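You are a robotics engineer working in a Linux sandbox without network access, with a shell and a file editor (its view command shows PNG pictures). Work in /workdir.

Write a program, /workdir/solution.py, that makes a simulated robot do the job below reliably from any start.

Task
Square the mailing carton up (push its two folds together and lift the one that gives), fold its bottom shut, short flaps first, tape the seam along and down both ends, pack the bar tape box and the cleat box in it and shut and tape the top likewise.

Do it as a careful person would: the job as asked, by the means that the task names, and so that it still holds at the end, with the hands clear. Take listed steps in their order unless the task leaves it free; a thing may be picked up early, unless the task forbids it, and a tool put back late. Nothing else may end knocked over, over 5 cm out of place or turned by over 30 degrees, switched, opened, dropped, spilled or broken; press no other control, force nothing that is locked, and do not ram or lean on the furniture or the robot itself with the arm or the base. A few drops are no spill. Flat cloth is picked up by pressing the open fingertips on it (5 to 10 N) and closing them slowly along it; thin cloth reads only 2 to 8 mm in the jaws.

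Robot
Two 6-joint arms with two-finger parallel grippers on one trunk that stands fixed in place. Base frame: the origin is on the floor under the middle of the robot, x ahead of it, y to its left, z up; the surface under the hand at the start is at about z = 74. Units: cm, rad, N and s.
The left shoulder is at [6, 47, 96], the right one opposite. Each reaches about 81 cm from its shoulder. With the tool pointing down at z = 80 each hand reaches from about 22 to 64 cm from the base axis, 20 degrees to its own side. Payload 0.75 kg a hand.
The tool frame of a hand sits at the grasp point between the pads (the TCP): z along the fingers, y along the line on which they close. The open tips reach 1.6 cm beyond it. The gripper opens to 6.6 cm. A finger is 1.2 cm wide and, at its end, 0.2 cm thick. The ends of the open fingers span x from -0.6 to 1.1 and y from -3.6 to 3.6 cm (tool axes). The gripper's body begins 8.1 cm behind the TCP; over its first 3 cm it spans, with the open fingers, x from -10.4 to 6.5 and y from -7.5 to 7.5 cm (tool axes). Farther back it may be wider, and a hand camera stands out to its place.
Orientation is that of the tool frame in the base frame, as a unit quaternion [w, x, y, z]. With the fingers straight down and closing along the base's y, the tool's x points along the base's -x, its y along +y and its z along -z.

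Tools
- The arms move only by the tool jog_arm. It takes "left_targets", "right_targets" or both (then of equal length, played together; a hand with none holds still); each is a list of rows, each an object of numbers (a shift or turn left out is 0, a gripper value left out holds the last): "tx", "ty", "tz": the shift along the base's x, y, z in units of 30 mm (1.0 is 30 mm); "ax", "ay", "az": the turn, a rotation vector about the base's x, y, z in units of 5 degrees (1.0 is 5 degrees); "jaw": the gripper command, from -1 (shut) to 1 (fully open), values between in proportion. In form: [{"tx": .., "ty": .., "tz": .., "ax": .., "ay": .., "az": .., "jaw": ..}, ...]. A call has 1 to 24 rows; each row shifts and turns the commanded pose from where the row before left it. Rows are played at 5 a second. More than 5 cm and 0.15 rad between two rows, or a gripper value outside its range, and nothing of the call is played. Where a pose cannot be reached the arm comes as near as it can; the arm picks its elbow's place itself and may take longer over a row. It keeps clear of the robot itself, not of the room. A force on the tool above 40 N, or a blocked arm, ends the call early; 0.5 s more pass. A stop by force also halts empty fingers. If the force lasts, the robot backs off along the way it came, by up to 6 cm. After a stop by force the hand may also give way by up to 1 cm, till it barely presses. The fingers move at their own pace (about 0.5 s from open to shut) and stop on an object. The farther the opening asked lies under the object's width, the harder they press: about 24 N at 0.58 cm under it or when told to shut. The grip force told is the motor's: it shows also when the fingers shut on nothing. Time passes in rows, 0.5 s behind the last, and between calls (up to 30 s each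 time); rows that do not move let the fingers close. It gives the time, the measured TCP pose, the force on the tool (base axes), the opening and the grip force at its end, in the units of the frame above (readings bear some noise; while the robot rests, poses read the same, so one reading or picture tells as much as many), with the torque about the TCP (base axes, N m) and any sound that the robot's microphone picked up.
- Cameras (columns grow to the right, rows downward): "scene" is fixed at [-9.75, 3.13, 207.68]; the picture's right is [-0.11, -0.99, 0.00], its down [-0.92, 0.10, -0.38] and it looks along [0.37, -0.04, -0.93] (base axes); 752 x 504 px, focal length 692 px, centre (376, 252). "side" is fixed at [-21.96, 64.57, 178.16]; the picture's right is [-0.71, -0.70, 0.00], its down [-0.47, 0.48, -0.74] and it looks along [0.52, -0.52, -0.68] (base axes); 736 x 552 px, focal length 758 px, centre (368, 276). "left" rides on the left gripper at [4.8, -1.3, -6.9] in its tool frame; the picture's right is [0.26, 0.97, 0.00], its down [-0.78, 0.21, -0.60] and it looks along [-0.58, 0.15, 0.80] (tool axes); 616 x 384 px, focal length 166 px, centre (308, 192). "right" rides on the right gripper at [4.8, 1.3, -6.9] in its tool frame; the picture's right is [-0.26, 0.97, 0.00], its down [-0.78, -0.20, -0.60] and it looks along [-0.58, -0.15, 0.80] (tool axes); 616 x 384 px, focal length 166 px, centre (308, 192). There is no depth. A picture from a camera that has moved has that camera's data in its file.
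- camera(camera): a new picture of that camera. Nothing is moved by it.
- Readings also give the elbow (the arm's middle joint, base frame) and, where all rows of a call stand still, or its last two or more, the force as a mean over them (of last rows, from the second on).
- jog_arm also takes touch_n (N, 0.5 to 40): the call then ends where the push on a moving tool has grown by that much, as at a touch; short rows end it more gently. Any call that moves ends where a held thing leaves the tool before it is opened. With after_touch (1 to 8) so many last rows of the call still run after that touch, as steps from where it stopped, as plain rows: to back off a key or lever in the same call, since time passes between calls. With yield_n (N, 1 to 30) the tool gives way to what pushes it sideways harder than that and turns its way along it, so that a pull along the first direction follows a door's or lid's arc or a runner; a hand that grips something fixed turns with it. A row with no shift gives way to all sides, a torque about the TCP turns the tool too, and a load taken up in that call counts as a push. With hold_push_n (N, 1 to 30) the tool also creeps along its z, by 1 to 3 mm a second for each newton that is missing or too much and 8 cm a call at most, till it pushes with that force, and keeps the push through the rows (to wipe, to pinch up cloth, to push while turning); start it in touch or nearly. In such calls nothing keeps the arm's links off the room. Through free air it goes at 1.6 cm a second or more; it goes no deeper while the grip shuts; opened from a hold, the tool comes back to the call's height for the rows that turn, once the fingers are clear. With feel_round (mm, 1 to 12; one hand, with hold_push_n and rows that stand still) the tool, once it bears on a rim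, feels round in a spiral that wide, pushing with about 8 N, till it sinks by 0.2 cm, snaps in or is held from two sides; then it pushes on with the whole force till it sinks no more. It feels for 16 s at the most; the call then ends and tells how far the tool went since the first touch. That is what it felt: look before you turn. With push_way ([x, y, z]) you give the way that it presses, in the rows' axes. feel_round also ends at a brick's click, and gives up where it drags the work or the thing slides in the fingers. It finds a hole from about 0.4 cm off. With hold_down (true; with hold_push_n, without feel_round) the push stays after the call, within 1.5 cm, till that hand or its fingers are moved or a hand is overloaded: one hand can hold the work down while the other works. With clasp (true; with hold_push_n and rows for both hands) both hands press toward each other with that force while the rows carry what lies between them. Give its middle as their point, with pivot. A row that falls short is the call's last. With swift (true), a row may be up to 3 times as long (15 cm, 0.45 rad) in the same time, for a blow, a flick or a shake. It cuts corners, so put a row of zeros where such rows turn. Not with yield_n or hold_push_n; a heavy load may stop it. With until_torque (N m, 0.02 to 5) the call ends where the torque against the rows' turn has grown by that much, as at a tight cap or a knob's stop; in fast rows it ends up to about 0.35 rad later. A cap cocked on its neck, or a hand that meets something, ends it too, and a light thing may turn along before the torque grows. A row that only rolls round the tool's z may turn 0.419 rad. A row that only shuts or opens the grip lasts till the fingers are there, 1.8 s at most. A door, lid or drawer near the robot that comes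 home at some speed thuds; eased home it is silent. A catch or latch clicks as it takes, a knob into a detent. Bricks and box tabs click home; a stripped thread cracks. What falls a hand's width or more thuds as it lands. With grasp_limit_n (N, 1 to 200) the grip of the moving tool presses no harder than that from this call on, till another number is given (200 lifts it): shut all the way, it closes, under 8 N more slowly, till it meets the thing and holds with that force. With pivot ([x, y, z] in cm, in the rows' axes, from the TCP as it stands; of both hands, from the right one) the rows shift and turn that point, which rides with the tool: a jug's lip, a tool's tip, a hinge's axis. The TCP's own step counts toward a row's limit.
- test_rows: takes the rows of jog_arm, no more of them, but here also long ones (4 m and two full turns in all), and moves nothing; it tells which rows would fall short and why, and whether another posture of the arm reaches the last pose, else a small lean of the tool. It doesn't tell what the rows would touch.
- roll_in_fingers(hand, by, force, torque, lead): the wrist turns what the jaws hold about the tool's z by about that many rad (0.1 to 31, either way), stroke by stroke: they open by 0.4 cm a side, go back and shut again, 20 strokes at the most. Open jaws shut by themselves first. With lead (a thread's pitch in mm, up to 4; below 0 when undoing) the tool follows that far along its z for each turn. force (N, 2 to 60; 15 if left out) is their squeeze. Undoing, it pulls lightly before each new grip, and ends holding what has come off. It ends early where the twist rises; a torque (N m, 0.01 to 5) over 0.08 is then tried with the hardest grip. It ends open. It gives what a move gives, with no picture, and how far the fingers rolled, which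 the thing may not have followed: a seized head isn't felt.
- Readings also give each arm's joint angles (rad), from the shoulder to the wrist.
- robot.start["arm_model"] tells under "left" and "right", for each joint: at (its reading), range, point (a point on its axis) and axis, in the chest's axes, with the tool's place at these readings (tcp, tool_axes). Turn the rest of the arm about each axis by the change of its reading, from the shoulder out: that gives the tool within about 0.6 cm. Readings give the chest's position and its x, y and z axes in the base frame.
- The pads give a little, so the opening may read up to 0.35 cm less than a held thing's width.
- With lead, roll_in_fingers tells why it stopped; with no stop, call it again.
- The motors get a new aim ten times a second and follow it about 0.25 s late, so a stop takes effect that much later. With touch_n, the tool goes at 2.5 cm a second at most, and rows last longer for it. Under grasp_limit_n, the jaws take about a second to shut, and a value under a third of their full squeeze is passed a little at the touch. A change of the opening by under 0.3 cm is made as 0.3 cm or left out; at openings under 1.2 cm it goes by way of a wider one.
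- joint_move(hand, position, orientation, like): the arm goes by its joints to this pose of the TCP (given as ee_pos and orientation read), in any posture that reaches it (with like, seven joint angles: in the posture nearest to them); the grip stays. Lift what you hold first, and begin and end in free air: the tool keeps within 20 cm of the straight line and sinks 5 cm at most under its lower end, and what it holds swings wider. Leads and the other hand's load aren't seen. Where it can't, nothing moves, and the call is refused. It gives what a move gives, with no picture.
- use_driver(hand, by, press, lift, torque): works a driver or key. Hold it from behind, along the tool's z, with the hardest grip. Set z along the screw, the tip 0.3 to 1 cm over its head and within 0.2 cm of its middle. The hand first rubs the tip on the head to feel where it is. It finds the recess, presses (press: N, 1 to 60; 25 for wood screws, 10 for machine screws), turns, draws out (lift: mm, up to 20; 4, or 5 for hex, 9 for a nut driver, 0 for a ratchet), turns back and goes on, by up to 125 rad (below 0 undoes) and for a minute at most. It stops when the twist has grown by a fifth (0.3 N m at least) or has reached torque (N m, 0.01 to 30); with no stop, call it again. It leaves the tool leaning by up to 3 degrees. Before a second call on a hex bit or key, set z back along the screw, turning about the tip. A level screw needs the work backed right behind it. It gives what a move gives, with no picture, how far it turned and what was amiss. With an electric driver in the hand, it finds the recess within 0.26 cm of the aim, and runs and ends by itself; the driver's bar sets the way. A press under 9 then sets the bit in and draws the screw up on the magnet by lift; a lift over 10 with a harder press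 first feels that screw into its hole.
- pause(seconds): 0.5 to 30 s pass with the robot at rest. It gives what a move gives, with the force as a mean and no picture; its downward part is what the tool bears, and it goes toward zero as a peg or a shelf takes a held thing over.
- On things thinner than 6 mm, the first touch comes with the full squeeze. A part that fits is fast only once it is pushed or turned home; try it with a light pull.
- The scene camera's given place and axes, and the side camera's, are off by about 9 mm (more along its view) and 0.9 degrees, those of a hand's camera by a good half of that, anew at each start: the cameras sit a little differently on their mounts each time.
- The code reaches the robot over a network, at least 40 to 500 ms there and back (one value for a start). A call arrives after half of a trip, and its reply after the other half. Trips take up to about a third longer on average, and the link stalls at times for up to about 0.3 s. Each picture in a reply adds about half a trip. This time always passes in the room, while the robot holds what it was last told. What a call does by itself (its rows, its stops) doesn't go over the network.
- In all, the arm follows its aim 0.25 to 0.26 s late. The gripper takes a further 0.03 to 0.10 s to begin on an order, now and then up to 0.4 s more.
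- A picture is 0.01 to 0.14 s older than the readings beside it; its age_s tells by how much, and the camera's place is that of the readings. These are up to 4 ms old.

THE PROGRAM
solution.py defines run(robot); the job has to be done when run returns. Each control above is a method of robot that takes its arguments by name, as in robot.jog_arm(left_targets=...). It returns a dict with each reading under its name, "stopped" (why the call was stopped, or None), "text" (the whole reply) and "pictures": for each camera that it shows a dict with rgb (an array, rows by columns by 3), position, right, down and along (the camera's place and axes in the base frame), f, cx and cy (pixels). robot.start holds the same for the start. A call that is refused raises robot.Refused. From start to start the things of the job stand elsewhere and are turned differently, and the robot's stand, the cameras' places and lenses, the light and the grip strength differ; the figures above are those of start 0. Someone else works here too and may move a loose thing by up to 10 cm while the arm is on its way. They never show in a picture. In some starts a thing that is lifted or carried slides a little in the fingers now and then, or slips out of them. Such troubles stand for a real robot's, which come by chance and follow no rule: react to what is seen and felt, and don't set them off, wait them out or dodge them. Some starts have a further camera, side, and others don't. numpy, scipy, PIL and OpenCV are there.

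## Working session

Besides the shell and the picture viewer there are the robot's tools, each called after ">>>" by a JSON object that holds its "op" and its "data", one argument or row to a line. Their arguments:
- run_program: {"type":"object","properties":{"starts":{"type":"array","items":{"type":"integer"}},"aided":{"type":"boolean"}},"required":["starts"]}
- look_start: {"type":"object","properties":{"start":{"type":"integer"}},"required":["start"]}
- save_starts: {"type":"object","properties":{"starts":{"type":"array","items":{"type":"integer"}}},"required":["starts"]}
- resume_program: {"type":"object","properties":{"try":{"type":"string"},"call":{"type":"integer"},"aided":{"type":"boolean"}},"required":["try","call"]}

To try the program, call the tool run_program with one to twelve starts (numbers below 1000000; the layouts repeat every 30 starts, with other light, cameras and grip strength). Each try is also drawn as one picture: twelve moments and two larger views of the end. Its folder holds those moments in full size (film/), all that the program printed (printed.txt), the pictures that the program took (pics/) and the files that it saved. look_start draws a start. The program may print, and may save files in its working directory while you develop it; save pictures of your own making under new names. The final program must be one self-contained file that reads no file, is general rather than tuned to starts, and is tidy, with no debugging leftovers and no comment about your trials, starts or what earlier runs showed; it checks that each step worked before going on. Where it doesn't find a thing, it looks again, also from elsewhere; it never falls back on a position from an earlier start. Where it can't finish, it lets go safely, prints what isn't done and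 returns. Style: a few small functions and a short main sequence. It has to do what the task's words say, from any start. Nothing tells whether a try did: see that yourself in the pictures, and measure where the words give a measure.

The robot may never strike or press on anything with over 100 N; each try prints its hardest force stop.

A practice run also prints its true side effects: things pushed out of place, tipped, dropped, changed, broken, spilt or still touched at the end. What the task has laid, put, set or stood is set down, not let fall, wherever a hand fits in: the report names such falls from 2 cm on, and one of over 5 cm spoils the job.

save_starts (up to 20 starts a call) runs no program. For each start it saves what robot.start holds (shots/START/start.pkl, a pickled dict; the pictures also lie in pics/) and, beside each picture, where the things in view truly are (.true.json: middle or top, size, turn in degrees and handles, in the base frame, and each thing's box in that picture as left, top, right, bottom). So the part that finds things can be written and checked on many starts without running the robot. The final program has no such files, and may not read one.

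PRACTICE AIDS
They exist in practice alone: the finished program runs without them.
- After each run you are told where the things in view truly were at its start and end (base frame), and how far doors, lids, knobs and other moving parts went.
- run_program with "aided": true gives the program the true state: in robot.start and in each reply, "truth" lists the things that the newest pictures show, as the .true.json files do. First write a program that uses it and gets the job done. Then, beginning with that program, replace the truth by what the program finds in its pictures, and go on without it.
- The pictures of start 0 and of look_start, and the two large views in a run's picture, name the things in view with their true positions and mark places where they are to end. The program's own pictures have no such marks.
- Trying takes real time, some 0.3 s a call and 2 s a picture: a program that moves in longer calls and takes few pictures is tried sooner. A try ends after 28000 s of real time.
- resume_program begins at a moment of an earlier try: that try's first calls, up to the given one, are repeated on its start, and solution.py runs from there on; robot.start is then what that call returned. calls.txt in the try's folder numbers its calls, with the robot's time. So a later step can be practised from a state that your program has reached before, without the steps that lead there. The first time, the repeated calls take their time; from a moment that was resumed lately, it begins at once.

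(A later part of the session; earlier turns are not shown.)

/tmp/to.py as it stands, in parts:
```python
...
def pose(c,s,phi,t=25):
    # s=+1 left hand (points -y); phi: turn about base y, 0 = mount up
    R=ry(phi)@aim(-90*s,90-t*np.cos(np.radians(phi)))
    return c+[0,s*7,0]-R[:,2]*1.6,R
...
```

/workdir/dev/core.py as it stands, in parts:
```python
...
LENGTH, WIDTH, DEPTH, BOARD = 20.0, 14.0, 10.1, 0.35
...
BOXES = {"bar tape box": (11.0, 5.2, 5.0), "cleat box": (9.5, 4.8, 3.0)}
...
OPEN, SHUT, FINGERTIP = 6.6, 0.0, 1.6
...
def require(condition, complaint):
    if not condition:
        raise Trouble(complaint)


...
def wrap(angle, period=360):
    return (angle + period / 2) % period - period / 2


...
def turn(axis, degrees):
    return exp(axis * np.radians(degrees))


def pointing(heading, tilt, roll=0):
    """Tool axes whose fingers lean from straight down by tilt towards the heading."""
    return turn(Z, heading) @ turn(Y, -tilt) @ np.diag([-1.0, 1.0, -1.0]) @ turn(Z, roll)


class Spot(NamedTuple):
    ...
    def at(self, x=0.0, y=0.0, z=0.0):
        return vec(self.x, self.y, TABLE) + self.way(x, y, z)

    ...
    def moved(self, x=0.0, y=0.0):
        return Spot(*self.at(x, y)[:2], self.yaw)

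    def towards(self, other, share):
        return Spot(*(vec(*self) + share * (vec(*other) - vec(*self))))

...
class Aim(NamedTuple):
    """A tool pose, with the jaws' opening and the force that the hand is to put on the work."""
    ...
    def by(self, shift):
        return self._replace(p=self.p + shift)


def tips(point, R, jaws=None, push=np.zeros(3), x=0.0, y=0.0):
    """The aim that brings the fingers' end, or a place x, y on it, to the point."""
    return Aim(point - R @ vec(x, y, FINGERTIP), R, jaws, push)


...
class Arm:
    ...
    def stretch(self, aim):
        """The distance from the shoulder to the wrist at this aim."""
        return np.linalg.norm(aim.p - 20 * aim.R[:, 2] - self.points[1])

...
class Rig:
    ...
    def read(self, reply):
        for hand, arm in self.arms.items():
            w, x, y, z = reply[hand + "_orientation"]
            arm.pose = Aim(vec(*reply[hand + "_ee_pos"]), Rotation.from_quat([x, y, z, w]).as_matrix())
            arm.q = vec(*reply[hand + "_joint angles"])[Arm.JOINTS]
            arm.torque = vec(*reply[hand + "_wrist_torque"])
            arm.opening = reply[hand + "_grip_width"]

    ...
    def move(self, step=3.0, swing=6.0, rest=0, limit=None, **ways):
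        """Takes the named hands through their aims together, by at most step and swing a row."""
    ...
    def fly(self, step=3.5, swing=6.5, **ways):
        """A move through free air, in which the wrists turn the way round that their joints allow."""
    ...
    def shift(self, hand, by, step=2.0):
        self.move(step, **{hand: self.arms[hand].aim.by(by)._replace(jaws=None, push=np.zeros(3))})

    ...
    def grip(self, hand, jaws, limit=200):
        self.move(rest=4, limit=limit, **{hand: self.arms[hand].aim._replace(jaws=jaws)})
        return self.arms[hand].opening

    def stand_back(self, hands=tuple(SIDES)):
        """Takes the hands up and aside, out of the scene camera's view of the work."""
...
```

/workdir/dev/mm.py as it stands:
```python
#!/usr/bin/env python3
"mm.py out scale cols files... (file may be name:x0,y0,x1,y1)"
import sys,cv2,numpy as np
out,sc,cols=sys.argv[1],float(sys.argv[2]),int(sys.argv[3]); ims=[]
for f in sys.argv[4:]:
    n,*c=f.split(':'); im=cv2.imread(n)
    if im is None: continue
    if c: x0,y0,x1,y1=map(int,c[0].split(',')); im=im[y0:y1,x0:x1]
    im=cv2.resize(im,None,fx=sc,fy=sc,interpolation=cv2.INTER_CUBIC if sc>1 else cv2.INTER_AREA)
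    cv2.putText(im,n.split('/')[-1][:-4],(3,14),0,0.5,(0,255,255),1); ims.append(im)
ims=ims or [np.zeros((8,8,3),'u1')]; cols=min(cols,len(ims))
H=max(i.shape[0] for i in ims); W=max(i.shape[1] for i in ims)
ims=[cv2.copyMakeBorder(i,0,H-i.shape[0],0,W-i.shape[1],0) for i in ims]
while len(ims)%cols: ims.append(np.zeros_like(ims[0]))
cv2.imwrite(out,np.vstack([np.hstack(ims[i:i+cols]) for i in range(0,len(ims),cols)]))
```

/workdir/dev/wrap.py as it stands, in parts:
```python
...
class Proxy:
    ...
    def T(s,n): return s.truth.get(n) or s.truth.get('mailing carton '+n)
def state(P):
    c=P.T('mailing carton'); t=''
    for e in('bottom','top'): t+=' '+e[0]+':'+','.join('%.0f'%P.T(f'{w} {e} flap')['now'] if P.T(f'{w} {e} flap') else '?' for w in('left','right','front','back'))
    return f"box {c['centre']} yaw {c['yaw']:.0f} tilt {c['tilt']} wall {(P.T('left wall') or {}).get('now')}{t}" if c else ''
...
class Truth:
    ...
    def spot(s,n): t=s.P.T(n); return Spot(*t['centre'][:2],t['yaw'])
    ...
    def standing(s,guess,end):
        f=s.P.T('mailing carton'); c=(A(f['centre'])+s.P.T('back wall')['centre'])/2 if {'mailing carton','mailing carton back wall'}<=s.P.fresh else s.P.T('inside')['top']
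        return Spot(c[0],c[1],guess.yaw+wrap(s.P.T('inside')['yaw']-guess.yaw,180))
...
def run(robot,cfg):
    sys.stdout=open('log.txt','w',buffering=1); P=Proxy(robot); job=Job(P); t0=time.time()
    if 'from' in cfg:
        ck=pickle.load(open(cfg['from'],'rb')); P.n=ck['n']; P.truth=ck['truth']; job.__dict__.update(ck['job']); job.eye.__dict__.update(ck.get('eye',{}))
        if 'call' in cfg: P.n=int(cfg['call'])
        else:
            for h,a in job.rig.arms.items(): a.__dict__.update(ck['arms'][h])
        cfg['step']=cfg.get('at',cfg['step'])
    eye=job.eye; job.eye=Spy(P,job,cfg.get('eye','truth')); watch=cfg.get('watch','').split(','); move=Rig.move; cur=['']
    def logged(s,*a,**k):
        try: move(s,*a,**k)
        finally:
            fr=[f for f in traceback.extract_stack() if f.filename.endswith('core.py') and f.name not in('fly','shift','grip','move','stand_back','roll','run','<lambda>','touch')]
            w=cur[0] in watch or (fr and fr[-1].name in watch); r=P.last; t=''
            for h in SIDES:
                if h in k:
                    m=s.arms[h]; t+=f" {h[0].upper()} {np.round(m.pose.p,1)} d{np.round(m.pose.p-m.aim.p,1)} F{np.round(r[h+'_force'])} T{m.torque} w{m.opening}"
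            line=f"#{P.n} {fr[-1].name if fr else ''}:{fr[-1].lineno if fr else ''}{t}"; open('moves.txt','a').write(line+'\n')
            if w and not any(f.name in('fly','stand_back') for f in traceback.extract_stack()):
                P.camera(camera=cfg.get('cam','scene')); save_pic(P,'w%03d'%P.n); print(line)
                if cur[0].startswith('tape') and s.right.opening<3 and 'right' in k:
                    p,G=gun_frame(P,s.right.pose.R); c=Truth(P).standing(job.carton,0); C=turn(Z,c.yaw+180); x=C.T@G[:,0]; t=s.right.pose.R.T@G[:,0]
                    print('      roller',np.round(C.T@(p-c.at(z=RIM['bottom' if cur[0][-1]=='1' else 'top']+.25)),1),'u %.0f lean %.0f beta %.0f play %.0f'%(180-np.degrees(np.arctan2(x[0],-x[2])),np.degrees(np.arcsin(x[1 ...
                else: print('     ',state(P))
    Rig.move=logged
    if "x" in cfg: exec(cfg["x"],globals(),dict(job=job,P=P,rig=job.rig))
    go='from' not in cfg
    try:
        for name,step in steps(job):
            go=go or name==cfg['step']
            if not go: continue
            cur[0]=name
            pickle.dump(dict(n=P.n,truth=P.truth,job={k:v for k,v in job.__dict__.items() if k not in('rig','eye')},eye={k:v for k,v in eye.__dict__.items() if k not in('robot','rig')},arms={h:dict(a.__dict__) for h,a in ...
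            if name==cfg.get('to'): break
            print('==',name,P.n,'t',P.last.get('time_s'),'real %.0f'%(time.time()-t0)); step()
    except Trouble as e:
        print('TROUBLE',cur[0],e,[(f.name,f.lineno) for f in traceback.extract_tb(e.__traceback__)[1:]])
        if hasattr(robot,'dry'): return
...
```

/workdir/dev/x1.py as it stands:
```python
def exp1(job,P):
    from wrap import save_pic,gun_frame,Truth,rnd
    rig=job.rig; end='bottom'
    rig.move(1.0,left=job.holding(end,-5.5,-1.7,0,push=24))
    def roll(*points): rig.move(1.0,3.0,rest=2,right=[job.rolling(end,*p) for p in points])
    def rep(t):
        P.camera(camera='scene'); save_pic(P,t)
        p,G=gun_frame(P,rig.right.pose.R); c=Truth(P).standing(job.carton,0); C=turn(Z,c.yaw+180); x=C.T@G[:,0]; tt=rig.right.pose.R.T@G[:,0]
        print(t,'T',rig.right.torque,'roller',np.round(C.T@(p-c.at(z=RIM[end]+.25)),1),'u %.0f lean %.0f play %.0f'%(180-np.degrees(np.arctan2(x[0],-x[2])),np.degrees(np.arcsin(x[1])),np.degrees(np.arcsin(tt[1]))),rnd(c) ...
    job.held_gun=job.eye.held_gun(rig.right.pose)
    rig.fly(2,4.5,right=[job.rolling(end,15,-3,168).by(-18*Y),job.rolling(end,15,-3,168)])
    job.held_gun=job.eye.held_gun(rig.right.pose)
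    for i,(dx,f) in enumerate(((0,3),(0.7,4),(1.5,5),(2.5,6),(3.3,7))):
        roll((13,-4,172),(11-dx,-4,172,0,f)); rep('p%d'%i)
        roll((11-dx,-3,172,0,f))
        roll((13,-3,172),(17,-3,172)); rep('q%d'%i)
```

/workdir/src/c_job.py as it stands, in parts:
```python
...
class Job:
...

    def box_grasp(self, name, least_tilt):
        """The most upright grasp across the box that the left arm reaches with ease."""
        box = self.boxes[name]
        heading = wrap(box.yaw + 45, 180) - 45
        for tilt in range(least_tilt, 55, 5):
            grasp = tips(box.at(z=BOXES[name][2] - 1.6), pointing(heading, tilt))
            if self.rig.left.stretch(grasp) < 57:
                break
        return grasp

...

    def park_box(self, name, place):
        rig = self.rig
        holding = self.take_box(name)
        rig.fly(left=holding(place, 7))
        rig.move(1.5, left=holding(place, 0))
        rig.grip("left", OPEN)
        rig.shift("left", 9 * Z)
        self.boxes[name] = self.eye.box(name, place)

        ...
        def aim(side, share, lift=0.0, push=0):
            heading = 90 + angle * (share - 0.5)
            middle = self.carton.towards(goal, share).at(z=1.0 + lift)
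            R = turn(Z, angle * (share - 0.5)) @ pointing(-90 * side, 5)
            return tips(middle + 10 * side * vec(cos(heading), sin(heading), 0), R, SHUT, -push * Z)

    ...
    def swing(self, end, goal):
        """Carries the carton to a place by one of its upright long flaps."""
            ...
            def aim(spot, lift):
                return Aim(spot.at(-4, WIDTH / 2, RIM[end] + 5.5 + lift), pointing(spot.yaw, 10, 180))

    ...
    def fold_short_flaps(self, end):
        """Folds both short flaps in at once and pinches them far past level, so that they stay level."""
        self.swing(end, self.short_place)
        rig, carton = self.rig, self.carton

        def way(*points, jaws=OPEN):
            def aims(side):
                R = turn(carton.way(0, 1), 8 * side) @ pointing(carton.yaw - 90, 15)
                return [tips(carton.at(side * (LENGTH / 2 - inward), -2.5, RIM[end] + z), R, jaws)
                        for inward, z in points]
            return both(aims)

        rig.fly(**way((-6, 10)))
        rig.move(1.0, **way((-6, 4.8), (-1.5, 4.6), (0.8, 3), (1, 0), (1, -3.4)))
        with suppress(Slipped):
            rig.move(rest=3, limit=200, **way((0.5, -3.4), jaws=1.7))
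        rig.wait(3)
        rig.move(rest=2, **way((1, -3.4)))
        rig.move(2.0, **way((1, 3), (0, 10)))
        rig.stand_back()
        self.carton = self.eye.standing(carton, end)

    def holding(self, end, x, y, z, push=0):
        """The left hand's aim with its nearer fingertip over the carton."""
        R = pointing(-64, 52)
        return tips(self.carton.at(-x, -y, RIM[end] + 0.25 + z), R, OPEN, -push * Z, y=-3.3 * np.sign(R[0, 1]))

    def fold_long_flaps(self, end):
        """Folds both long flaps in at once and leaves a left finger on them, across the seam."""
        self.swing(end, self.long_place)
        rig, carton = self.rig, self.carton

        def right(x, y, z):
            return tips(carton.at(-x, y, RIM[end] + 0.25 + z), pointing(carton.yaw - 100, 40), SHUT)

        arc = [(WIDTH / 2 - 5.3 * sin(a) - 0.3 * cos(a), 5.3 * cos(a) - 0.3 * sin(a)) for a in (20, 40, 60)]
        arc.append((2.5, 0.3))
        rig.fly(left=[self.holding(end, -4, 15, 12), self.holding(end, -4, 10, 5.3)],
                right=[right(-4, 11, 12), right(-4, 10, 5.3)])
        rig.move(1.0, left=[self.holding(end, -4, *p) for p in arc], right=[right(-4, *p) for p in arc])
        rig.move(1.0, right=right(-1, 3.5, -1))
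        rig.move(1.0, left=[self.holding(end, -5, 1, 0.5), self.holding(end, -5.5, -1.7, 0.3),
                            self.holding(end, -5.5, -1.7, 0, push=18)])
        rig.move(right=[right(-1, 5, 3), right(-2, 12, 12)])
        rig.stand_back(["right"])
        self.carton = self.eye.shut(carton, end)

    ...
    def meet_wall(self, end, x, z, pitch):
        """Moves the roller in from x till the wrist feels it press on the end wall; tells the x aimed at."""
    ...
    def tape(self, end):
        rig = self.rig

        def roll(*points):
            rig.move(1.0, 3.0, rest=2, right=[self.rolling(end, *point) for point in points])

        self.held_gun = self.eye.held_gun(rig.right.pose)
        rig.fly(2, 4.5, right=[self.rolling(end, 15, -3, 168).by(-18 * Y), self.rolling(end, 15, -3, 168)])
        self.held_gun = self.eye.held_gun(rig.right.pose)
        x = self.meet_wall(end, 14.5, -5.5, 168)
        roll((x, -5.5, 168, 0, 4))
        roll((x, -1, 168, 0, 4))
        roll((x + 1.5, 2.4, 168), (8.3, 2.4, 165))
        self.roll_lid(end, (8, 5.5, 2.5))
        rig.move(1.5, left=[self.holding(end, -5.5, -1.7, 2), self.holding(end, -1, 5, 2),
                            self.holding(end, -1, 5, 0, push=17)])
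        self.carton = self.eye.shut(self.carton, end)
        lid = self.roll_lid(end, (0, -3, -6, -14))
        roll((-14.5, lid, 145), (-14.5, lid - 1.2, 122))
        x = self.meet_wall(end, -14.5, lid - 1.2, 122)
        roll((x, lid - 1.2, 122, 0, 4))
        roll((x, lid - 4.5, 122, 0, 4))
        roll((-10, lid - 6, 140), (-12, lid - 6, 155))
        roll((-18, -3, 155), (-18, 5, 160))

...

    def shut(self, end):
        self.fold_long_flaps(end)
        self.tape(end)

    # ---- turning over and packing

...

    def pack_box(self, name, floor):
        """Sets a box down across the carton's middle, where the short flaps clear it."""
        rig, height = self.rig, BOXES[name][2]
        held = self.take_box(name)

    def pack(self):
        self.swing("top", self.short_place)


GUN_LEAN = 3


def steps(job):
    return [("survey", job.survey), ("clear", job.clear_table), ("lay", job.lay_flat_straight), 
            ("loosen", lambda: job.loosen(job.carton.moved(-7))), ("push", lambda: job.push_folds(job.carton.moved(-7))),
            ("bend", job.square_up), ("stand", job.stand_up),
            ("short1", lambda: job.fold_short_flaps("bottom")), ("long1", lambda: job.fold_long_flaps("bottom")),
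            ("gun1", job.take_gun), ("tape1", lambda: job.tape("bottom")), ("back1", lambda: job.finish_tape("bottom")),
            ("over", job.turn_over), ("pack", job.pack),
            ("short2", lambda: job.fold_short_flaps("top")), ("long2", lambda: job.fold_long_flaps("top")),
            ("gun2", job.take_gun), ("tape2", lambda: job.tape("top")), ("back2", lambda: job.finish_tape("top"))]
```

>>> {"op": "resume_program", "data": {
  "try": "067_start1",
  "call": 151,
  "aided": true
}}

```text
start 1: the program crashed; ended at 336 s after 13 calls; force stops 0; side effects: mail carton back bottom is still touched; mail carton front bottom is still touched; mail gun is still touched; picture: runs/070_start1/film.png
truly, at the start (base frame, cm): mailing carton middle [45.1, -15.7, 74.2], turned -55.0 degrees; bar tape box middle [57.0, 7.0, 76.5], turned -90.0 degrees; mailing carton inside top [41.4, -18.3, 81.3], turned -55.0 degrees; cleat box middle [42.5, 4.6, 75.5], turned -46.0 degrees; mailing carton back bottom flap middle [46.1, -32.2, 75.1], turned to 0.0 degrees (shut 90.0, open 0.0); mailing carton back wall middle [53.2, -27.2, 75.1], turned to 178.0 degrees (shut 90.0, open 0.0); mailing carton front bottom flap middle [38.0, -20.7, 74.2], turned to 0.0 degrees (shut 90.0, open 0.0); mailing carton left bottom flap middle [36.6, -18.0, 74.8], turned to 0.0 degrees (shut 90.0, open 0.0); mailing carton left wall middle [43.3, -13.3, 74.8], turned to 2.0 degrees (shut 90.0, open 0.0); mailing carton back top flap middle [60.2, -22.2, 75.1], turned to 0.0 degrees (shut 90.0, open 0.0); red tape gun middle [53.7, -53.2, 76.9], turned 15.0 degrees; mailing carton front top flap middle [52.1, -10.8, 74.2], turned to 0.0 degrees (shut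 90.0, open 0.0); mailing carton left top flap middle [50.1, -8.5, 74.8], turned to 0.0 degrees (shut 90.0, open 0.0)
truly, at the end (base frame, cm): mailing carton middle [42.5, -26.6, 86.1], turned -4.0 degrees; bar tape box middle [52.6, 27.1, 76.5], turned -89.0 degrees; mailing carton inside top [43.1, -19.5, 90.6], turned -4.0 degrees; cleat box middle [35.4, 27.0, 75.5], turned -89.0 degrees; mailing carton back bottom flap middle [42.7, -15.8, 91.2], turned to 90.4 degrees (shut 90.0, open 0.0); mailing carton left bottom flap middle [36.1, -18.8, 90.8], turned to 90.4 degrees (shut 90.0, open 0.0); mailing carton front bottom flap middle [42.8, -23.1, 91.3], turned to 89.1 degrees (shut 90.0, open 0.0); mailing carton right bottom flap middle [49.3, -20.1, 90.7], turned to 91.4 degrees (shut 90.0, open 0.0); red tape gun middle [57.0, -21.1, 103.4], turned 17.0 degrees; mailing carton back wall middle [43.0, -12.3, 86.1], turned to 87.4 degrees (shut 90.0, open 0.0); mailing carton left wall middle [32.6, -18.7, 86.1], turned to 92.6 degrees (shut 90.0, open 0.0); mailing carton right wall middle [52.9, -20.2, 86.1], turned to 92.6 degrees (shut 90.0, open 0.0); mailing carton back top flap middle [43.0, -12.3, 77.5], turned to -0.1 degrees (shut 90.0, open 0.0); mailing carton left top flap middle [32.6, -18.7, 77.9], turned to 0.0 degrees (shut 90.0, open 0.0)
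truly, parts that move: mailing carton back bottom flap turns from 90 (shut) to 0 (open) degrees: 0 at the start, 0 to 90.4 on the way, 90.4 at the end; mailing carton back wall turns from 90 (shut) to 0 (open) degrees: 178 at the start, 87.4 to 178 on the way, 87.4 at the end; mailing carton front bottom flap turns from 90 (shut) to 0 (open) degrees: 0 at the start, 0 to 89.1 on the way, 89.1 at the end; mailing carton left bottom flap turns from 90 (shut) to 0 (open) degrees: 0 at the start, 0 to 90.4 on the way, 90.4 at the end; mailing carton left wall turns from 90 (shut) to 0 (open) degrees: 2 at the start, 2 to 92.6 on the way, 92.6 at the end; mailing carton back top flap turns from 90 (shut) to 0 (open) degrees: 0 at the start, -0.1 to 0 on the way, -0.1 at the end; mailing carton front top flap turns from 90 (shut) to 0 (open) degrees: 0 at the start, 0 to 1.5 on the way, 1.5 at the end; mailing carton left top flap turns from 90 (shut) to 0 (open) degrees: 0 at the start, 0 to 0 on the way, 0 at the end
Traceback (most recent call last):
  File "solution.py", line 3, in run
    def run(robot): wrap.run(robot,{'from': '/workdir/runs/067_start1/ck_tape1.pkl', 'to': 'tape1', 'x': "exec(open('/workdir/dev/x1.py').read(),globals()); exp1(job,P)", 'step': 'tape1'})
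                    ~~~~~~~~^^^^^^^^^^^^^^^^^^^^^^^^^^^^^^^^^^^^^^^^^^^^^^^^^^^^^^^^^^^^^^^^^^^^^^^^^^^^^^^^^^^^^^^^^^^^^^^^^^^^^^^^^^^^^^^^^^^^^^^^^^^^^^^^^^^^^^^^^^^^^^^^^^^^^^^^^^^^^^^^
  File "/workdir/dev/wrap.py", line 100, in run
    if "x" in cfg: exec(cfg["x"],globals(),dict(job=job,P=P,rig=job.rig))
                   ~~~~^^^^^^^^^^^^^^^^^^^^^^^^^^^^^^^^^^^^^^^^^^^^^^^^^^
  File "<string>", line 1, in <module>
  File "<string>", line 16, in exp1
  File "<string>", line 5, in roll
  File "/workdir/dev/wrap.py", line 85, in logged
    try: move(s,*a,**k)
         ~~~~^^^^^^^^^^
  File "/workdir/dev/core.py", line 248, in move
    plans = {hand: list(self.arms[hand].rows(path + path[-1:] * rest)) for hand, path in paths.items()}
                   ~~~~^^^^^^^^^^^^^^^^^^^^^^^^^^^^^^^^^^^^^^^^^^^^^^^
  File "/workdir/dev/core.py", line 190, in rows
    require(error < 0.6, "a way is out of the arm's reach")
    ~~~~~~~^^^^^^^^^^^^^^^^^^^^^^^^^^^^^^^^^^^^^^^^^^^^^^^^
  File "/workdir/dev/core.py", line 38, in require
    raise Trouble(complaint)
core.Trouble: a way is out of the arm's reach
```

```bash
cd /workdir && dev/log; r=$(dev/last); b=180,170,380,360; python3 dev/mm.py m.png 1.9 5 $(for i in 0 1 2 3 4; do echo $r/q$i.png:$b; done)
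```

```text
#152 : L [ 39.9 -18.6  92.5] d[ 0.3 -0.4  0.1] F[-11.  18.  28.] T[ 0.05 -0.66  0.04] w6.56 box [42.5, -26.6, 86.1] yaw -4 tilt 90 wall 92.6 b:90,91,89,90 t:0,0,2,-0
 held: roller [ 9.25  3.94 18.37] beta 27 play 1
 held: roller [ 8.84  3.67 18.68] beta 26 play 1
#159 : R [ 54.5 -21.3 108.2] d[ 0.4  0.1 -0.2] F[17.  5.  0.] T[-0.11 -0.52 -0.12] w2.16 box [42.5, -26.6, 86.1] yaw -4 tilt 90 wall 92.6 b:90,91,89,90 t:0,0,2,-0
p0 T [-0.11 -0.52 -0.12] roller [11.5  0.1 -4.2] u 172 lean 3 play 1 (42.8, -19.5, 176.0) L [-3.4, 6.3, 29.2]
#162 : R [ 54.3 -21.3 109.6] d[0.2 0.1 0.3] F[-10.  -6. -10.] T[-0.04 -0.63  0.06] w2.16 box [42.5, -26.6, 86.1] yaw -4 tilt 90 wall 92.6 b:90,91,89,90 t:0,0,2,-0
#163 : R [ 54.3 -21.3 109.6] d[0.2 0.1 0.3] F[-10.  -6. -10.] T[-0.04 -0.63  0.06] w2.16 box [42.5, -26.6, 86.1] yaw -4 tilt 90 wall 92.6 b:90,91,89,90 t:0,0,2,-0[ WARN:0@0.008] global loadsave.cpp:275 findDecoder imread_('/workdir/runs/070_start1/q0.png'): can't open/read file: check file path/integrity
[ WARN:0@0.008] global loadsave.cpp:275 findDecoder imread_('/workdir/runs/070_start1/q1.png'): can't open/read file: check file path/integrity
[ WARN:0@0.008] global loadsave.cpp:275 findDecoder imread_('/workdir/runs/070_start1/q2.png'): can't open/read file: check file path/integrity
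[ WARN:0@0.008] global loadsave.cpp:275 findDecoder imread_('/workdir/runs/070_start1/q3.png'): can't open/read file: check file path/integrity
[ WARN:0@0.008] global loadsave.cpp:275 findDecoder imread_('/workdir/runs/070_start1/q4.png'): can't open/read file: check file path/integrity
```

View /workdir/m.png

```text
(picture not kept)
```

```bash
cd /workdir && sed -i "s/cur=\[''\]/cur=['x']/" dev/wrap.py && sed -i "s/roll((13,-3,172),(17,-3,172))/roll((13,-3,170),(16.5,-2,160))/; s/roll((13,-4,172),(11-dx/roll((13,-4,170),(11-dx/" dev/x1.py && python3 - <<'E'
s=open('/workdir/dev/wrap.py').read()
s=s.replace('''    if "x" in cfg: exec(cfg["x"],globals(),dict(job=job,P=P,rig=job.rig))
    go='from' not in cfg
    try:
''','''    go='from' not in cfg
    try:
        if "x" in cfg: exec(cfg["x"],globals(),dict(job=job,P=P,rig=job.rig))
''')
open('/workdir/dev/wrap.py','w').write(s)
E
dev/prep from=067:tape1 to=tape1 "x=exec(open('/workdir/dev/x1.py').read(),globals()); exp1(job,P)"
```

```text
resume 067_start1 call 151
```

>>> {"op": "resume_program", "data": {
  "try": "067_start1",
  "call": 151,
  "aided": true
}}

```text
start 1: the program ran to its end; ended at 371 s after 31 calls; force stops 0; side effects: mail carton back bottom is still touched; mail carton front bottom is still touched; mail gun is still touched; picture: runs/071_start1/film.png
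truly, at the start (base frame, cm): mailing carton middle [45.1, -15.7, 74.2], turned -55.0 degrees; bar tape box middle [57.0, 7.0, 76.5], turned -90.0 degrees; mailing carton inside top [41.4, -18.3, 81.3], turned -55.0 degrees; cleat box middle [42.5, 4.6, 75.5], turned -46.0 degrees; mailing carton back bottom flap middle [46.1, -32.2, 75.1], turned to 0.0 degrees (shut 90.0, open 0.0); mailing carton back wall middle [53.2, -27.2, 75.1], turned to 178.0 degrees (shut 90.0, open 0.0); mailing carton front bottom flap middle [38.0, -20.7, 74.2], turned to 0.0 degrees (shut 90.0, open 0.0); mailing carton left bottom flap middle [36.6, -18.0, 74.8], turned to 0.0 degrees (shut 90.0, open 0.0); mailing carton left wall middle [43.3, -13.3, 74.8], turned to 2.0 degrees (shut 90.0, open 0.0); mailing carton back top flap middle [60.2, -22.2, 75.1], turned to 0.0 degrees (shut 90.0, open 0.0); red tape gun middle [53.7, -53.2, 76.9], turned 15.0 degrees; mailing carton front top flap middle [52.1, -10.8, 74.2], turned to 0.0 degrees (shut 90.0, open 0.0); mailing carton left top flap middle [50.1, -8.5, 74.8], turned to 0.0 degrees (shut 90.0, open 0.0)
truly, at the end (base frame, cm): mailing carton middle [41.8, -26.5, 86.1], turned -5.0 degrees; bar tape box middle [52.6, 27.1, 76.5], turned -89.0 degrees; mailing carton inside top [42.5, -19.4, 90.6], turned -5.0 degrees; cleat box middle [35.4, 27.0, 75.5], turned -89.0 degrees; mailing carton back bottom flap middle [42.3, -15.7, 91.2], turned to 90.5 degrees (shut 90.0, open 0.0); mailing carton front bottom flap middle [42.2, -23.0, 91.3], turned to 89.2 degrees (shut 90.0, open 0.0); mailing carton left bottom flap middle [35.6, -18.6, 90.6], turned to 93.6 degrees (shut 90.0, open 0.0); mailing carton right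 bottom flap middle [48.8, -20.1, 90.7], turned to 91.4 degrees (shut 90.0, open 0.0); mailing carton back wall middle [42.6, -12.2, 86.1], turned to 87.8 degrees (shut 90.0, open 0.0); red tape gun middle [59.5, -21.6, 103.3], turned 5.0 degrees; mailing carton left wall middle [32.1, -18.4, 86.1], turned to 92.2 degrees (shut 90.0, open 0.0); mailing carton right wall middle [52.4, -20.3, 86.1], turned to 92.2 degrees (shut 90.0, open 0.0); mailing carton back top flap middle [42.6, -12.2, 77.5], turned to 0.3 degrees (shut 90.0, open 0.0); mailing carton left top flap middle [32.1, -18.4, 77.9], turned to 0.0 degrees (shut 90.0, open 0.0); carton leaflet middle [79.5, 5.2, 87.3], turned -80.0 degrees
truly, parts that move: mailing carton back bottom flap turns from 90 (shut) to 0 (open) degrees: 0 at the start, 0 to 90.5 on the way, 90.5 at the end; mailing carton back wall turns from 90 (shut) to 0 (open) degrees: 178 at the start, 87.4 to 178 on the way, 87.8 at the end; mailing carton front bottom flap turns from 90 (shut) to 0 (open) degrees: 0 at the start, 0 to 89.2 on the way, 89.2 at the end; mailing carton left bottom flap turns from 90 (shut) to 0 (open) degrees: 0 at the start, 0 to 93.6 on the way, 93.6 at the end; mailing carton left wall turns from 90 (shut) to 0 (open) degrees: 2 at the start, 2 to 92.6 on the way, 92.2 at the end; mailing carton back top flap turns from 90 (shut) to 0 (open) degrees: 0 at the start, -0.1 to 0.3 on the way, 0.3 at the end; mailing carton front top flap turns from 90 (shut) to 0 (open) degrees: 0 at the start, 0 to 1.5 on the way, 0.9 at the end; mailing carton left top flap turns from 90 (shut) to 0 (open) degrees: 0 at the start, 0 to 0 on the way, 0 at the end
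```

```bash
cd /workdir && dev/log; r=$(dev/last); b=180,170,380,360; python3 dev/mm.py m.png 1.9 5 $(for i in 0 1 2 3 4; do echo $r/q$i.png:$b; done)
```

```text
 held: roller [ 9.25  3.94 18.37] beta 27 play 1
 held: roller [ 8.94  3.5  18.69] beta 26 play 0
p0 T [-0.15 -0.61  0.09] roller [11.7  0.5 -4.2] u 171 lean 4 play -1 (42.8, -19.5, 176.0) L [-4.2, 7.4, 29.2]
q0 T [0.04 0.42 0.  ] roller [16.8 -0.  -2.6] u 160 lean 3 play -0 (42.8, -19.5, 176.0) L [-3.2, 6.7, 28.6]
p1 T [-0.15 -0.74  0.  ] roller [11.6  0.5 -4.2] u 170 lean 4 play -1 (42.8, -19.5, 176.0) L [-3.1, 5.3, 29.1]
q1 T [ 0.07  0.46 -0.04] roller [16.8 -0.2 -2.7] u 160 lean 2 play -0 (42.8, -19.5, 176.0) L [-3.0, 5.1, 28.9]
p2 T [-0.25 -0.96  0.  ] roller [11.6  0.2 -4.2] u 167 lean 4 play -4 (42.8, -19.5, 176.0) L [-1.7, 3.9, 28.9]
q2 T [ 0.    0.43 -0.04] roller [16.8 -0.  -2.8] u 160 lean 3 play -0 (42.8, -19.5, 176.0) L [-2.1, 3.1, 28.7]
p3 T [-0.02 -1.45 -0.01] roller [11.5  0.3 -4. ] u 166 lean 4 play -5 (42.8, -19.5, 176.0) L [-2.2, 3.2, 29.3]
q3 T [ 0.03  0.46 -0.04] roller [16.9  0.2 -3. ] u 160 lean 4 play -0 (42.7, -19.4, 176.0) L [-2.3, 2.7, 29.4]
p4 T [ 0.12 -1.82 -0.07] roller [11.5  0.4 -3.9] u 165 lean 4 play -5 (42.2, -19.4, 175.0) L [-1.2, 1.0, 28.5]
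q4 T [ 0.02  0.41 -0.04] roller [17.5 -0.  -3.1] u 160 lean 3 play -0 (42.2, -19.4, 175.0) L [-0.4, 1.2, 29.9]
end 182 real 100
```

View /workdir/m.png

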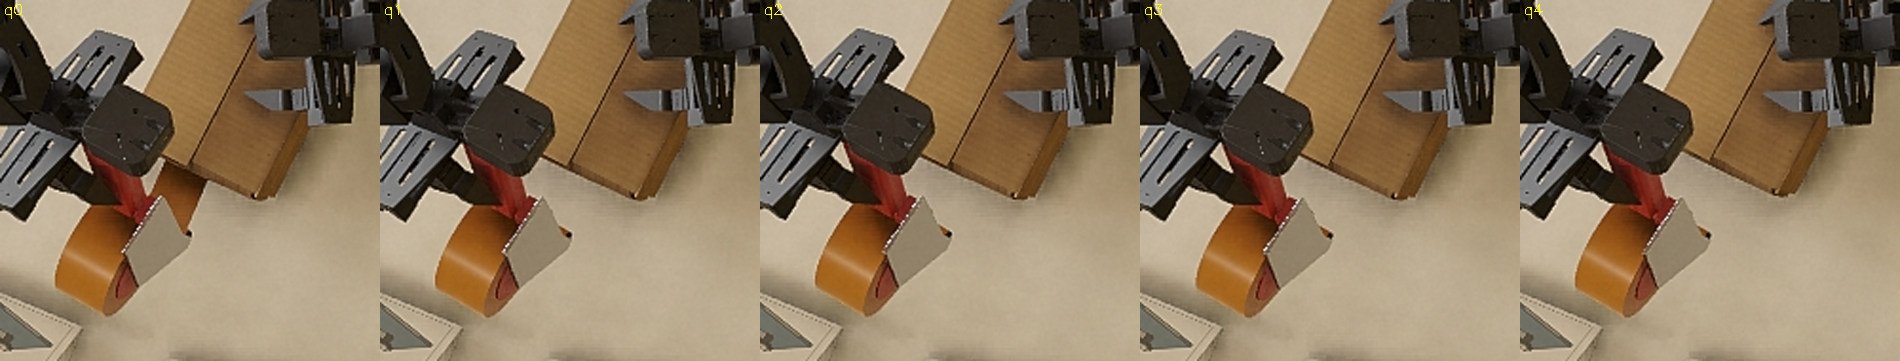

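```bash
cd /workdir && python3 - <<'E'
s=open('src/c_job.py').read()
s=s.replace('''        x = self.meet_wall(end, 14.5, -5.5, 168)
        roll((x, -5.5, 168, 0, 4))
        roll((x, -1, 168, 0, 4))
        roll((x + 1.5, 2.4, 168), (8.3, 2.4, 165))''','''        x = self.meet_wall(end, 14, -5, 172)
        roll((x, -5, 175, 0, 4))
        roll((x, -1, 175, 0, 4))
        roll((x + 1.5, 2.4, 168), (8.3, 2.4, 165))''')
s=s.replace("self.holding(end, -5.5, -1.7, 0, push=18)","self.holding(end, -5.5, -1.7, 0, push=20)")
open('src/c_job.py','w').write(s)
E
dev/prep from=067:tape1 to=over watch=tape1 inspect=bottom "x=job.rig.move(1.0,left=job.holding('bottom',-5.5,-1.7,0,push=20))"
```

```text
resume 067_start1 call 151
```

>>> {"op": "resume_program", "data": {
  "try": "067_start1",
  "call": 151,
  "aided": true
}}

```text
start 1: the program ran to its end; ended at 457 s after 79 calls; force stops 0; side effects: none; picture: runs/072_start1/film.png
truly, at the start (base frame, cm): mailing carton middle [45.1, -15.7, 74.2], turned -55.0 degrees; bar tape box middle [57.0, 7.0, 76.5], turned -90.0 degrees; mailing carton inside top [41.4, -18.3, 81.3], turned -55.0 degrees; cleat box middle [42.5, 4.6, 75.5], turned -46.0 degrees; mailing carton back bottom flap middle [46.1, -32.2, 75.1], turned to 0.0 degrees (shut 90.0, open 0.0); mailing carton back wall middle [53.2, -27.2, 75.1], turned to 178.0 degrees (shut 90.0, open 0.0); mailing carton front bottom flap middle [38.0, -20.7, 74.2], turned to 0.0 degrees (shut 90.0, open 0.0); mailing carton left bottom flap middle [36.6, -18.0, 74.8], turned to 0.0 degrees (shut 90.0, open 0.0); mailing carton left wall middle [43.3, -13.3, 74.8], turned to 2.0 degrees (shut 90.0, open 0.0); mailing carton back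 top flap middle [60.2, -22.2, 75.1], turned to 0.0 degrees (shut 90.0, open 0.0); red tape gun middle [53.7, -53.2, 76.9], turned 15.0 degrees; mailing carton front top flap middle [52.1, -10.8, 74.2], turned to 0.0 degrees (shut 90.0, open 0.0); mailing carton left top flap middle [50.1, -8.5, 74.8], turned to 0.0 degrees (shut 90.0, open 0.0)
truly, at the end (base frame, cm): mailing carton middle [42.5, -26.5, 86.1], turned -4.0 degrees; bar tape box middle [52.6, 27.1, 76.5], turned -89.0 degrees; mailing carton inside top [43.1, -19.4, 90.6], turned -4.0 degrees; cleat box middle [35.4, 27.0, 75.5], turned -89.0 degrees; mailing carton front bottom flap middle [42.8, -23.0, 91.2], turned to 90.3 degrees (shut 90.0, open 0.0); mailing carton left bottom flap middle [36.2, -18.7, 90.8], turned to 90.0 degrees (shut 90.0, open 0.0); mailing carton left wall middle [32.6, -18.6, 86.1], turned to 92.6 degrees (shut 90.0, open 0.0); mailing carton back bottom flap middle [42.7, -15.7, 91.2], turned to 90.3 degrees (shut 90.0, open 0.0); mailing carton right bottom flap middle [49.3, -20.0, 90.7], turned to 91.4 degrees (shut 90.0, open 0.0); mailing carton front top flap middle [42.5, -26.5, 77.5], turned to 0.7 degrees (shut 90.0, open 0.0); mailing carton left top flap middle [32.6, -18.6, 77.9], turned to 0.0 degrees (shut 90.0, open 0.0); mailing carton right wall middle [52.9, -20.1, 86.1], turned to 92.6 degrees (shut 90.0, open 0.0); mailing carton back wall middle [43.0, -12.2, 86.1], turned to 87.4 degrees (shut 90.0, open 0.0); red tape gun middle [54.0, -53.6, 76.9], turned 13.0 degrees; mailing carton back top flap middle [43.0, -12.2, 77.5], turned to 0.6 degrees (shut 90.0, open 0.0)
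truly, parts that move: mailing carton back bottom flap turns from 90 (shut) to 0 (open) degrees: 0 at the start, 0 to 90.4 on the way, 90.3 at the end; mailing carton back wall turns from 90 (shut) to 0 (open) degrees: 178 at the start, 87.4 to 178 on the way, 87.4 at the end; mailing carton front bottom flap turns from 90 (shut) to 0 (open) degrees: 0 at the start, 0 to 90.4 on the way, 90.3 at the end; mailing carton left bottom flap turns from 90 (shut) to 0 (open) degrees: 0 at the start, 0 to 90.5 on the way, 90 at the end; mailing carton left wall turns from 90 (shut) to 0 (open) degrees: 2 at the start, 2 to 92.6 on the way, 92.6 at the end; mailing carton back top flap turns from 90 (shut) to 0 (open) degrees: 0 at the start, -0.1 to 0.7 on the way, 0.6 at the end; mailing carton front top flap turns from 90 (shut) to 0 (open) degrees: 0 at the start, 0 to 1.5 on the way, 0.7 at the end; mailing carton left top flap turns from 90 (shut) to 0 (open) degrees: 0 at the start, 0 to 0 on the way, 0 at the end
```

```bash
cd /workdir && dev/log | cut -c1-160 | head -16; dev/log | tail -3; d=$(dev/last); python3 dev/mm.py m.png 1.0 3 $d/i_near.png $d/i_far.png $(ls $d/*_shut.png | tail -1)
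```

```text
== tape1 152 t 313.3 real 2
 held: roller [ 9.26  3.94 18.36] beta 27 play 1
 held: roller [ 8.88  3.64 18.67] beta 26 play 1
#158 meet_wall:623 R [ 57.3 -21.7 107.4] d[ 0.2 -0.1  0. ] F[-15.  -5. -10.] T[ 0.07 -0.01  0.1 ] w2.16 roller [14.1  0.  -5. ] u 172 lean 3 beta 25 play 1 (42.
#160 meet_wall:626 R [ 55.5 -21.5 106.8] d[ 0.4 -0.1 -0.6] F[18.  5. -0.] T[0.   0.31 0.04] w2.16 roller [12.3 -0.2 -5.6] u 172 lean 2 beta 26 play 0 (42.8, -19
#162 meet_wall:626 R [ 54.8 -21.5 106.8] d[ 0.4 -0.1 -0.6] F[17.  4.  1.] T[ 0.04  0.24 -0.01] w2.16 roller [11.7 -0.2 -5.6] u 172 lean 3 beta 25 play 1 (42.8, 
#164 meet_wall:626 R [ 54.4 -21.8 107. ] d[ 0.7 -0.4 -0.4] F[17.  6. -0.] T[ 0.05 -0.33 -0.07] w2.16 roller [11.7 -0.3 -5.3] u 171 lean 3 beta 25 play 0 (42.8, 
#166 meet_wall:626 R [ 54.  -22.  107.2] d[ 1.  -0.7 -0.2] F[18.  5.  0.] T[ 0.1  -0.57 -0.02] w2.16 roller [11.7 -0.5 -5.2] u 170 lean 3 beta 25 play -1 (42.8,
#168 tape:650 R [ 54.4 -21.3 107.7] d[0.3 0.1 0.4] F[-9. -5. -9.] T[-0.27 -1.03  0.04] w2.18 roller [11.6  0.2 -4.6] u 171 lean 3 beta 26 play -2 (42.8, -19.4, 
#170 tape:651 R [ 54.4 -21.2 111.8] d[0.3 0.1 0.4] F[-11.  -6. -12.] T[ 0.13 -0.83  0.11] w2.18 roller [11.6  0.3 -0.6] u 171 lean 3 beta 26 play -2 (42.8, -19.
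#172 tape:652 R [ 49.3 -21.  114.3] d[ 0.5 -0.  -0.4] F[13.  6.  2.] T[0.   0.37 0.03] w2.16 roller [ 9. -0.  2.] u 164 lean 3 beta 25 play -0 (42.8, -19.4, 176
#174 roll_lid:635 R [ 48.1 -21.  113.3] d[ 0.2 -0.1 -0. ] F[ 6.  3. 10.] T[-0.03  0.   -0.07] w2.16 roller [ 8.7 -0.4  1.2] u 161 lean 2 beta 26 play -0 (42.8, 
#176 roll_lid:635 R [ 45.9 -21.3 113.3] d[ 0.5 -0.6 -0. ] F[7. 2. 9.] T[-0.07 -0.32  0.17] w2.16 roller [ 6.8 -0.9  1.2] u 161 lean 2 beta 25 play -0 (42.8, -19
#178 roll_lid:635 R [ 42.9 -21.1 113.3] d[ 0.5 -0.5  0. ] F[8. 2. 8.] T[-0.1  -0.34  0.14] w2.16 roller [ 3.8 -1.   1.2] u 161 lean 1 beta 25 play -0 (42.8, -19
#180 tape:654 L [ 44.8 -11.9  92.2] d[ 0.3 -0.1 -0.1] F[ 0.  3. 22.] T[-0.33  0.76 -0.03] w6.6 box [42.5, -26.6, 86.1] yaw -4 tilt 90 wall 92.6 b:90,91,90,90 t:
 see 182 shut (42.8, -19.4, 176.0) box [42.5, -26.6, 86.1] yaw -4 tilt 90 wall 92.6 b:90,91,90,90 t:0,0,1,0
 see 218 gun (54.0, -53.6, 13.0)
 see 221 shut (42.8, -19.4, 176.0) box [42.5, -26.5, 86.1] yaw -4 tilt 90 wall 92.6 b:90,91,90,90 t:0,0,1,1
end 230 real 217
```

View /workdir/m.png

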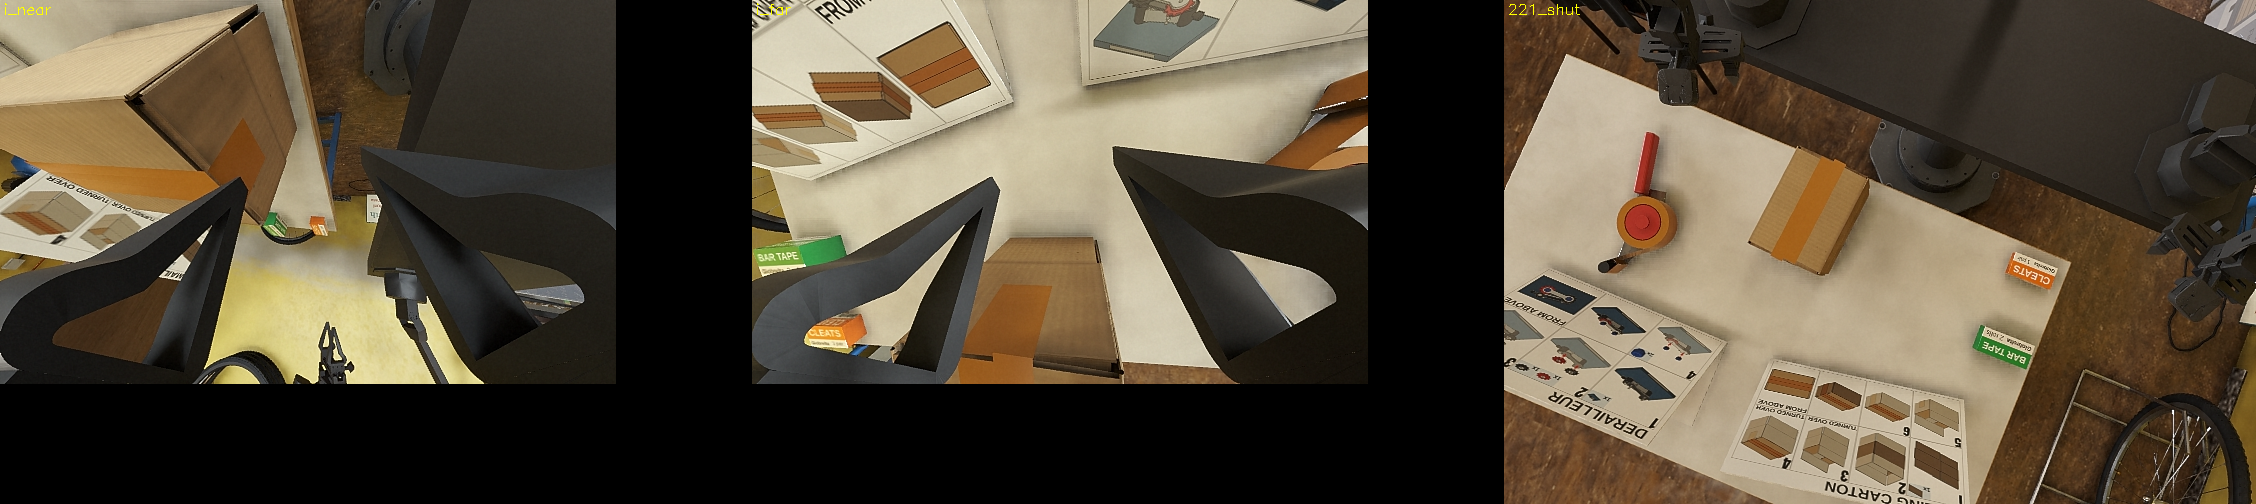

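```bash
cd /workdir
python3 - <<'E'
s=open('src/c_job.py').read()
a=s.index('    def box_grasp('); b=s.index('    def park_box(')
s=s[:a]+'''    def box_grasp(self, name, least_tilt, ahead):
        """The most upright grasp across the box that the left arm reaches with ease."""
        box = self.boxes[name] = self.boxes[name]._replace(yaw=wrap(self.boxes[name].yaw + 45, 180) - 45)
        for tilt in range(least_tilt, 55, 5):
            grasp = tips(box.at(ahead, 0, BOXES[name][2] - 1.6), pointing(box.yaw, tilt))
            if self.rig.left.stretch(grasp) < 57:
                break
        return grasp

    def take_box(self, name, least_tilt=0, ahead=0.0):
        """Lifts a box with the left hand; gives the hand's aim for it as a function of where it is to be."""
        rig = self.rig
        for hover in (11, 5):
            grasp = self.box_grasp(name, least_tilt, ahead)
            rig.fly(left=grasp.by(hover * (Z - grasp.R[:, 2]) / 2)._replace(jaws=OPEN))
            self.boxes[name] = self.eye.box(name, self.boxes[name])
        rig.move(1.5, left=self.box_grasp(name, least_tilt, ahead))
        opening = rig.grip("left", SHUT, limit=12)
        require(abs(opening - BOXES[name][1]) < 0.7, f"the {name} is not in the hand")
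        box, grasp = self.boxes[name], rig.left.pose
        offset = (turn(Z, -box.yaw) @ (grasp.p - box.at())) * (1, 0, 1)
        rig.shift("left", 8 * Z - 3 * grasp.R[:, 2] * (1, 1, 0))
        return lambda spot, z: Aim(spot.at(*offset) + z * Z, turn(Z, spot.yaw - box.yaw) @ grasp.R)

'''+s[b:]
a=s.index('    def pack_box('); b=s.index('GUN_LEAN = 3')
s=s[:a]+'''    def pack_box(self, name, floor):
        """Takes a box in lengthwise and sets it down across the middle, where the short flaps clear it."""
        rig, lengthwise = self.rig, self.carton._replace(yaw=self.carton.yaw - 180)
        across = lengthwise._replace(yaw=lengthwise.yaw + 90).moved(0.6)
        holding = self.take_box(name, 20, 3.2)
        rig.fly(left=[rig.left.aim.by(12 * Z), holding(lengthwise, 19.5)])
        rig.move(1.5, left=[holding(lengthwise.towards(across, share), 15.5) for share in (0, 0.25, 0.5, 0.75, 1)])
        rig.move(1.5, left=holding(across, max(floor + 1.5, 5)))
        for z in np.arange(max(floor + 1.5, 5) - 0.5, floor - 0.6, -0.5):
            rig.move(left=holding(across, z))
            if rig.left.pose.p[2] - rig.left.aim.p[2] > 0.7:
                break
        rig.grip("left", OPEN)
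        rig.shift("left", 15 * Z)

    def pack(self):
        self.swing("top", self.short_place._replace(y=0))
        self.pack_box("bar tape box", 2 * BOARD)
        self.pack_box("cleat box", 2 * BOARD + BOXES["bar tape box"][2])
        self.rig.stand_back()
        self.carton = self.eye.standing(self.carton, "top")


'''+s[b:]
s=s.replace('''    def shut(self, end):
        self.fold_long_flaps(end)
        self.tape(end)

''','')
s=s.replace("        self.swing(end, self.short_place)\n        rig, carton","        rig, carton")
open('src/c_job.py','w').write(s)
s=open('dev/wrap.py').read()
s=s.replace("else: print('     ',state(P))","else: print('     ',state(P),*([(P.T(n)['centre'],P.T(n)['yaw'],P.T(n)['tilt']) for n in BOXES if n in P.fresh] if cur[0] in('pack','short2') else []))")
open('dev/wrap.py','w').write(s)
E
dev/prep from=069:pack to=short2 watch=pack_box
```

```text
resume 069_start1 call 243
```

>>> {"op": "resume_program", "data": {
  "try": "069_start1",
  "call": 243,
  "aided": true
}}

```text
start 1: the program ran to its end; ended at 600 s after 69 calls; force stops 0; side effects: mail carton is still touched; picture: runs/073_start1/film.png
truly, at the start (base frame, cm): mailing carton middle [45.1, -15.7, 74.2], turned -55.0 degrees; bar tape box middle [57.0, 7.0, 76.5], turned -90.0 degrees; mailing carton inside top [41.4, -18.3, 81.3], turned -55.0 degrees; cleat box middle [42.5, 4.6, 75.5], turned -46.0 degrees; mailing carton back bottom flap middle [46.1, -32.2, 75.1], turned to 0.0 degrees (shut 90.0, open 0.0); mailing carton back wall middle [53.2, -27.2, 75.1], turned to 178.0 degrees (shut 90.0, open 0.0); mailing carton front bottom flap middle [38.0, -20.7, 74.2], turned to 0.0 degrees (shut 90.0, open 0.0);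 mailing carton left bottom flap middle [36.6, -18.0, 74.8], turned to 0.0 degrees (shut 90.0, open 0.0); mailing carton left wall middle [43.3, -13.3, 74.8], turned to 2.0 degrees (shut 90.0, open 0.0); mailing carton back top flap middle [60.2, -22.2, 75.1], turned to 0.0 degrees (shut 90.0, open 0.0); red tape gun middle [53.7, -53.2, 76.9], turned 15.0 degrees; mailing carton front top flap middle [52.1, -10.8, 74.2], turned to 0.0 degrees (shut 90.0, open 0.0); mailing carton left top flap middle [50.1, -8.5, 74.8], turned to 0.0 degrees (shut 90.0, open 0.0)
truly, at the end (base frame, cm): mailing carton middle [21.2, 15.5, 81.8], turned 10.0 degrees; bar tape box middle [27.4, 11.2, 76.3], turned -36.0 degrees; mailing carton inside top [24.6, 7.9, 82.6], turned 10.0 degrees; cleat box middle [37.4, 25.4, 75.5], turned -93.0 degrees; mailing carton left top flap middle [26.9, 17.7, 95.6], turned to 0.7 degrees (shut 90.0, open 0.0); mailing carton front top flap middle [25.4, 22.7, 84.0], turned to 1.1 degrees (shut 90.0, open 0.0); mailing carton back top flap middle [36.5, 14.8, 88.7], turned to -1.3 degrees (shut 90.0, open 0.0); mailing carton left wall middle [22.9, 10.9, 93.5], turned to 92.6 degrees (shut 90.0, open 0.0); mailing carton right top flap middle [34.5, 19.1, 76.9], turned to 2.0 degrees (shut 90.0, open 0.0); mailing carton back wall middle [32.2, 7.6, 86.4], turned to 87.4 degrees (shut 90.0, open 0.0); mailing carton left bottom flap middle [22.0, 7.1, 89.0], turned to 89.9 degrees (shut 90.0, open 0.0); mailing carton front bottom flap middle [21.5, 9.4, 81.5], turned to 90.1 degrees (shut 90.0, open 0.0); red tape gun middle [54.1, -53.6, 76.9], turned 13.0 degrees; mailing carton back bottom flap middle [26.9, 5.4, 84.1], turned to 90.2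 degrees (shut 90.0, open 0.0); mailing carton right wall middle [30.5, 12.3, 74.7], turned to 92.6 degrees (shut 90.0, open 0.0); mailing carton right bottom flap middle [26.8, 8.2, 76.7], turned to 89.9 degrees (shut 90.0, open 0.0)
truly, parts that move: mailing carton back bottom flap turns from 90 (shut) to 0 (open) degrees: 0 at the start, 0 to 90.3 on the way, 90.2 at the end; mailing carton back wall turns from 90 (shut) to 0 (open) degrees: 178 at the start, 87.4 to 178 on the way, 87.4 at the end; mailing carton front bottom flap turns from 90 (shut) to 0 (open) degrees: 0 at the start, 0 to 90.3 on the way, 90.1 at the end; mailing carton left bottom flap turns from 90 (shut) to 0 (open) degrees: 0 at the start, 0 to 90 on the way, 89.9 at the end; mailing carton left wall turns from 90 (shut) to 0 (open) degrees: 2 at the start, 2 to 92.6 on the way, 92.6 at the end; mailing carton back top flap turns from 90 (shut) to 0 (open) degrees: 0 at the start, -7 to 0.3 on the way, -1.3 at the end; mailing carton front top flap turns from 90 (shut) to 0 (open) degrees: 0 at the start, -1.7 to 1.3 on the way, 1.1 at the end; mailing carton left top flap turns from 90 (shut) to 0 (open) degrees: 0 at the start, 0 to 0.7 on the way, 0.7 at the end
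```

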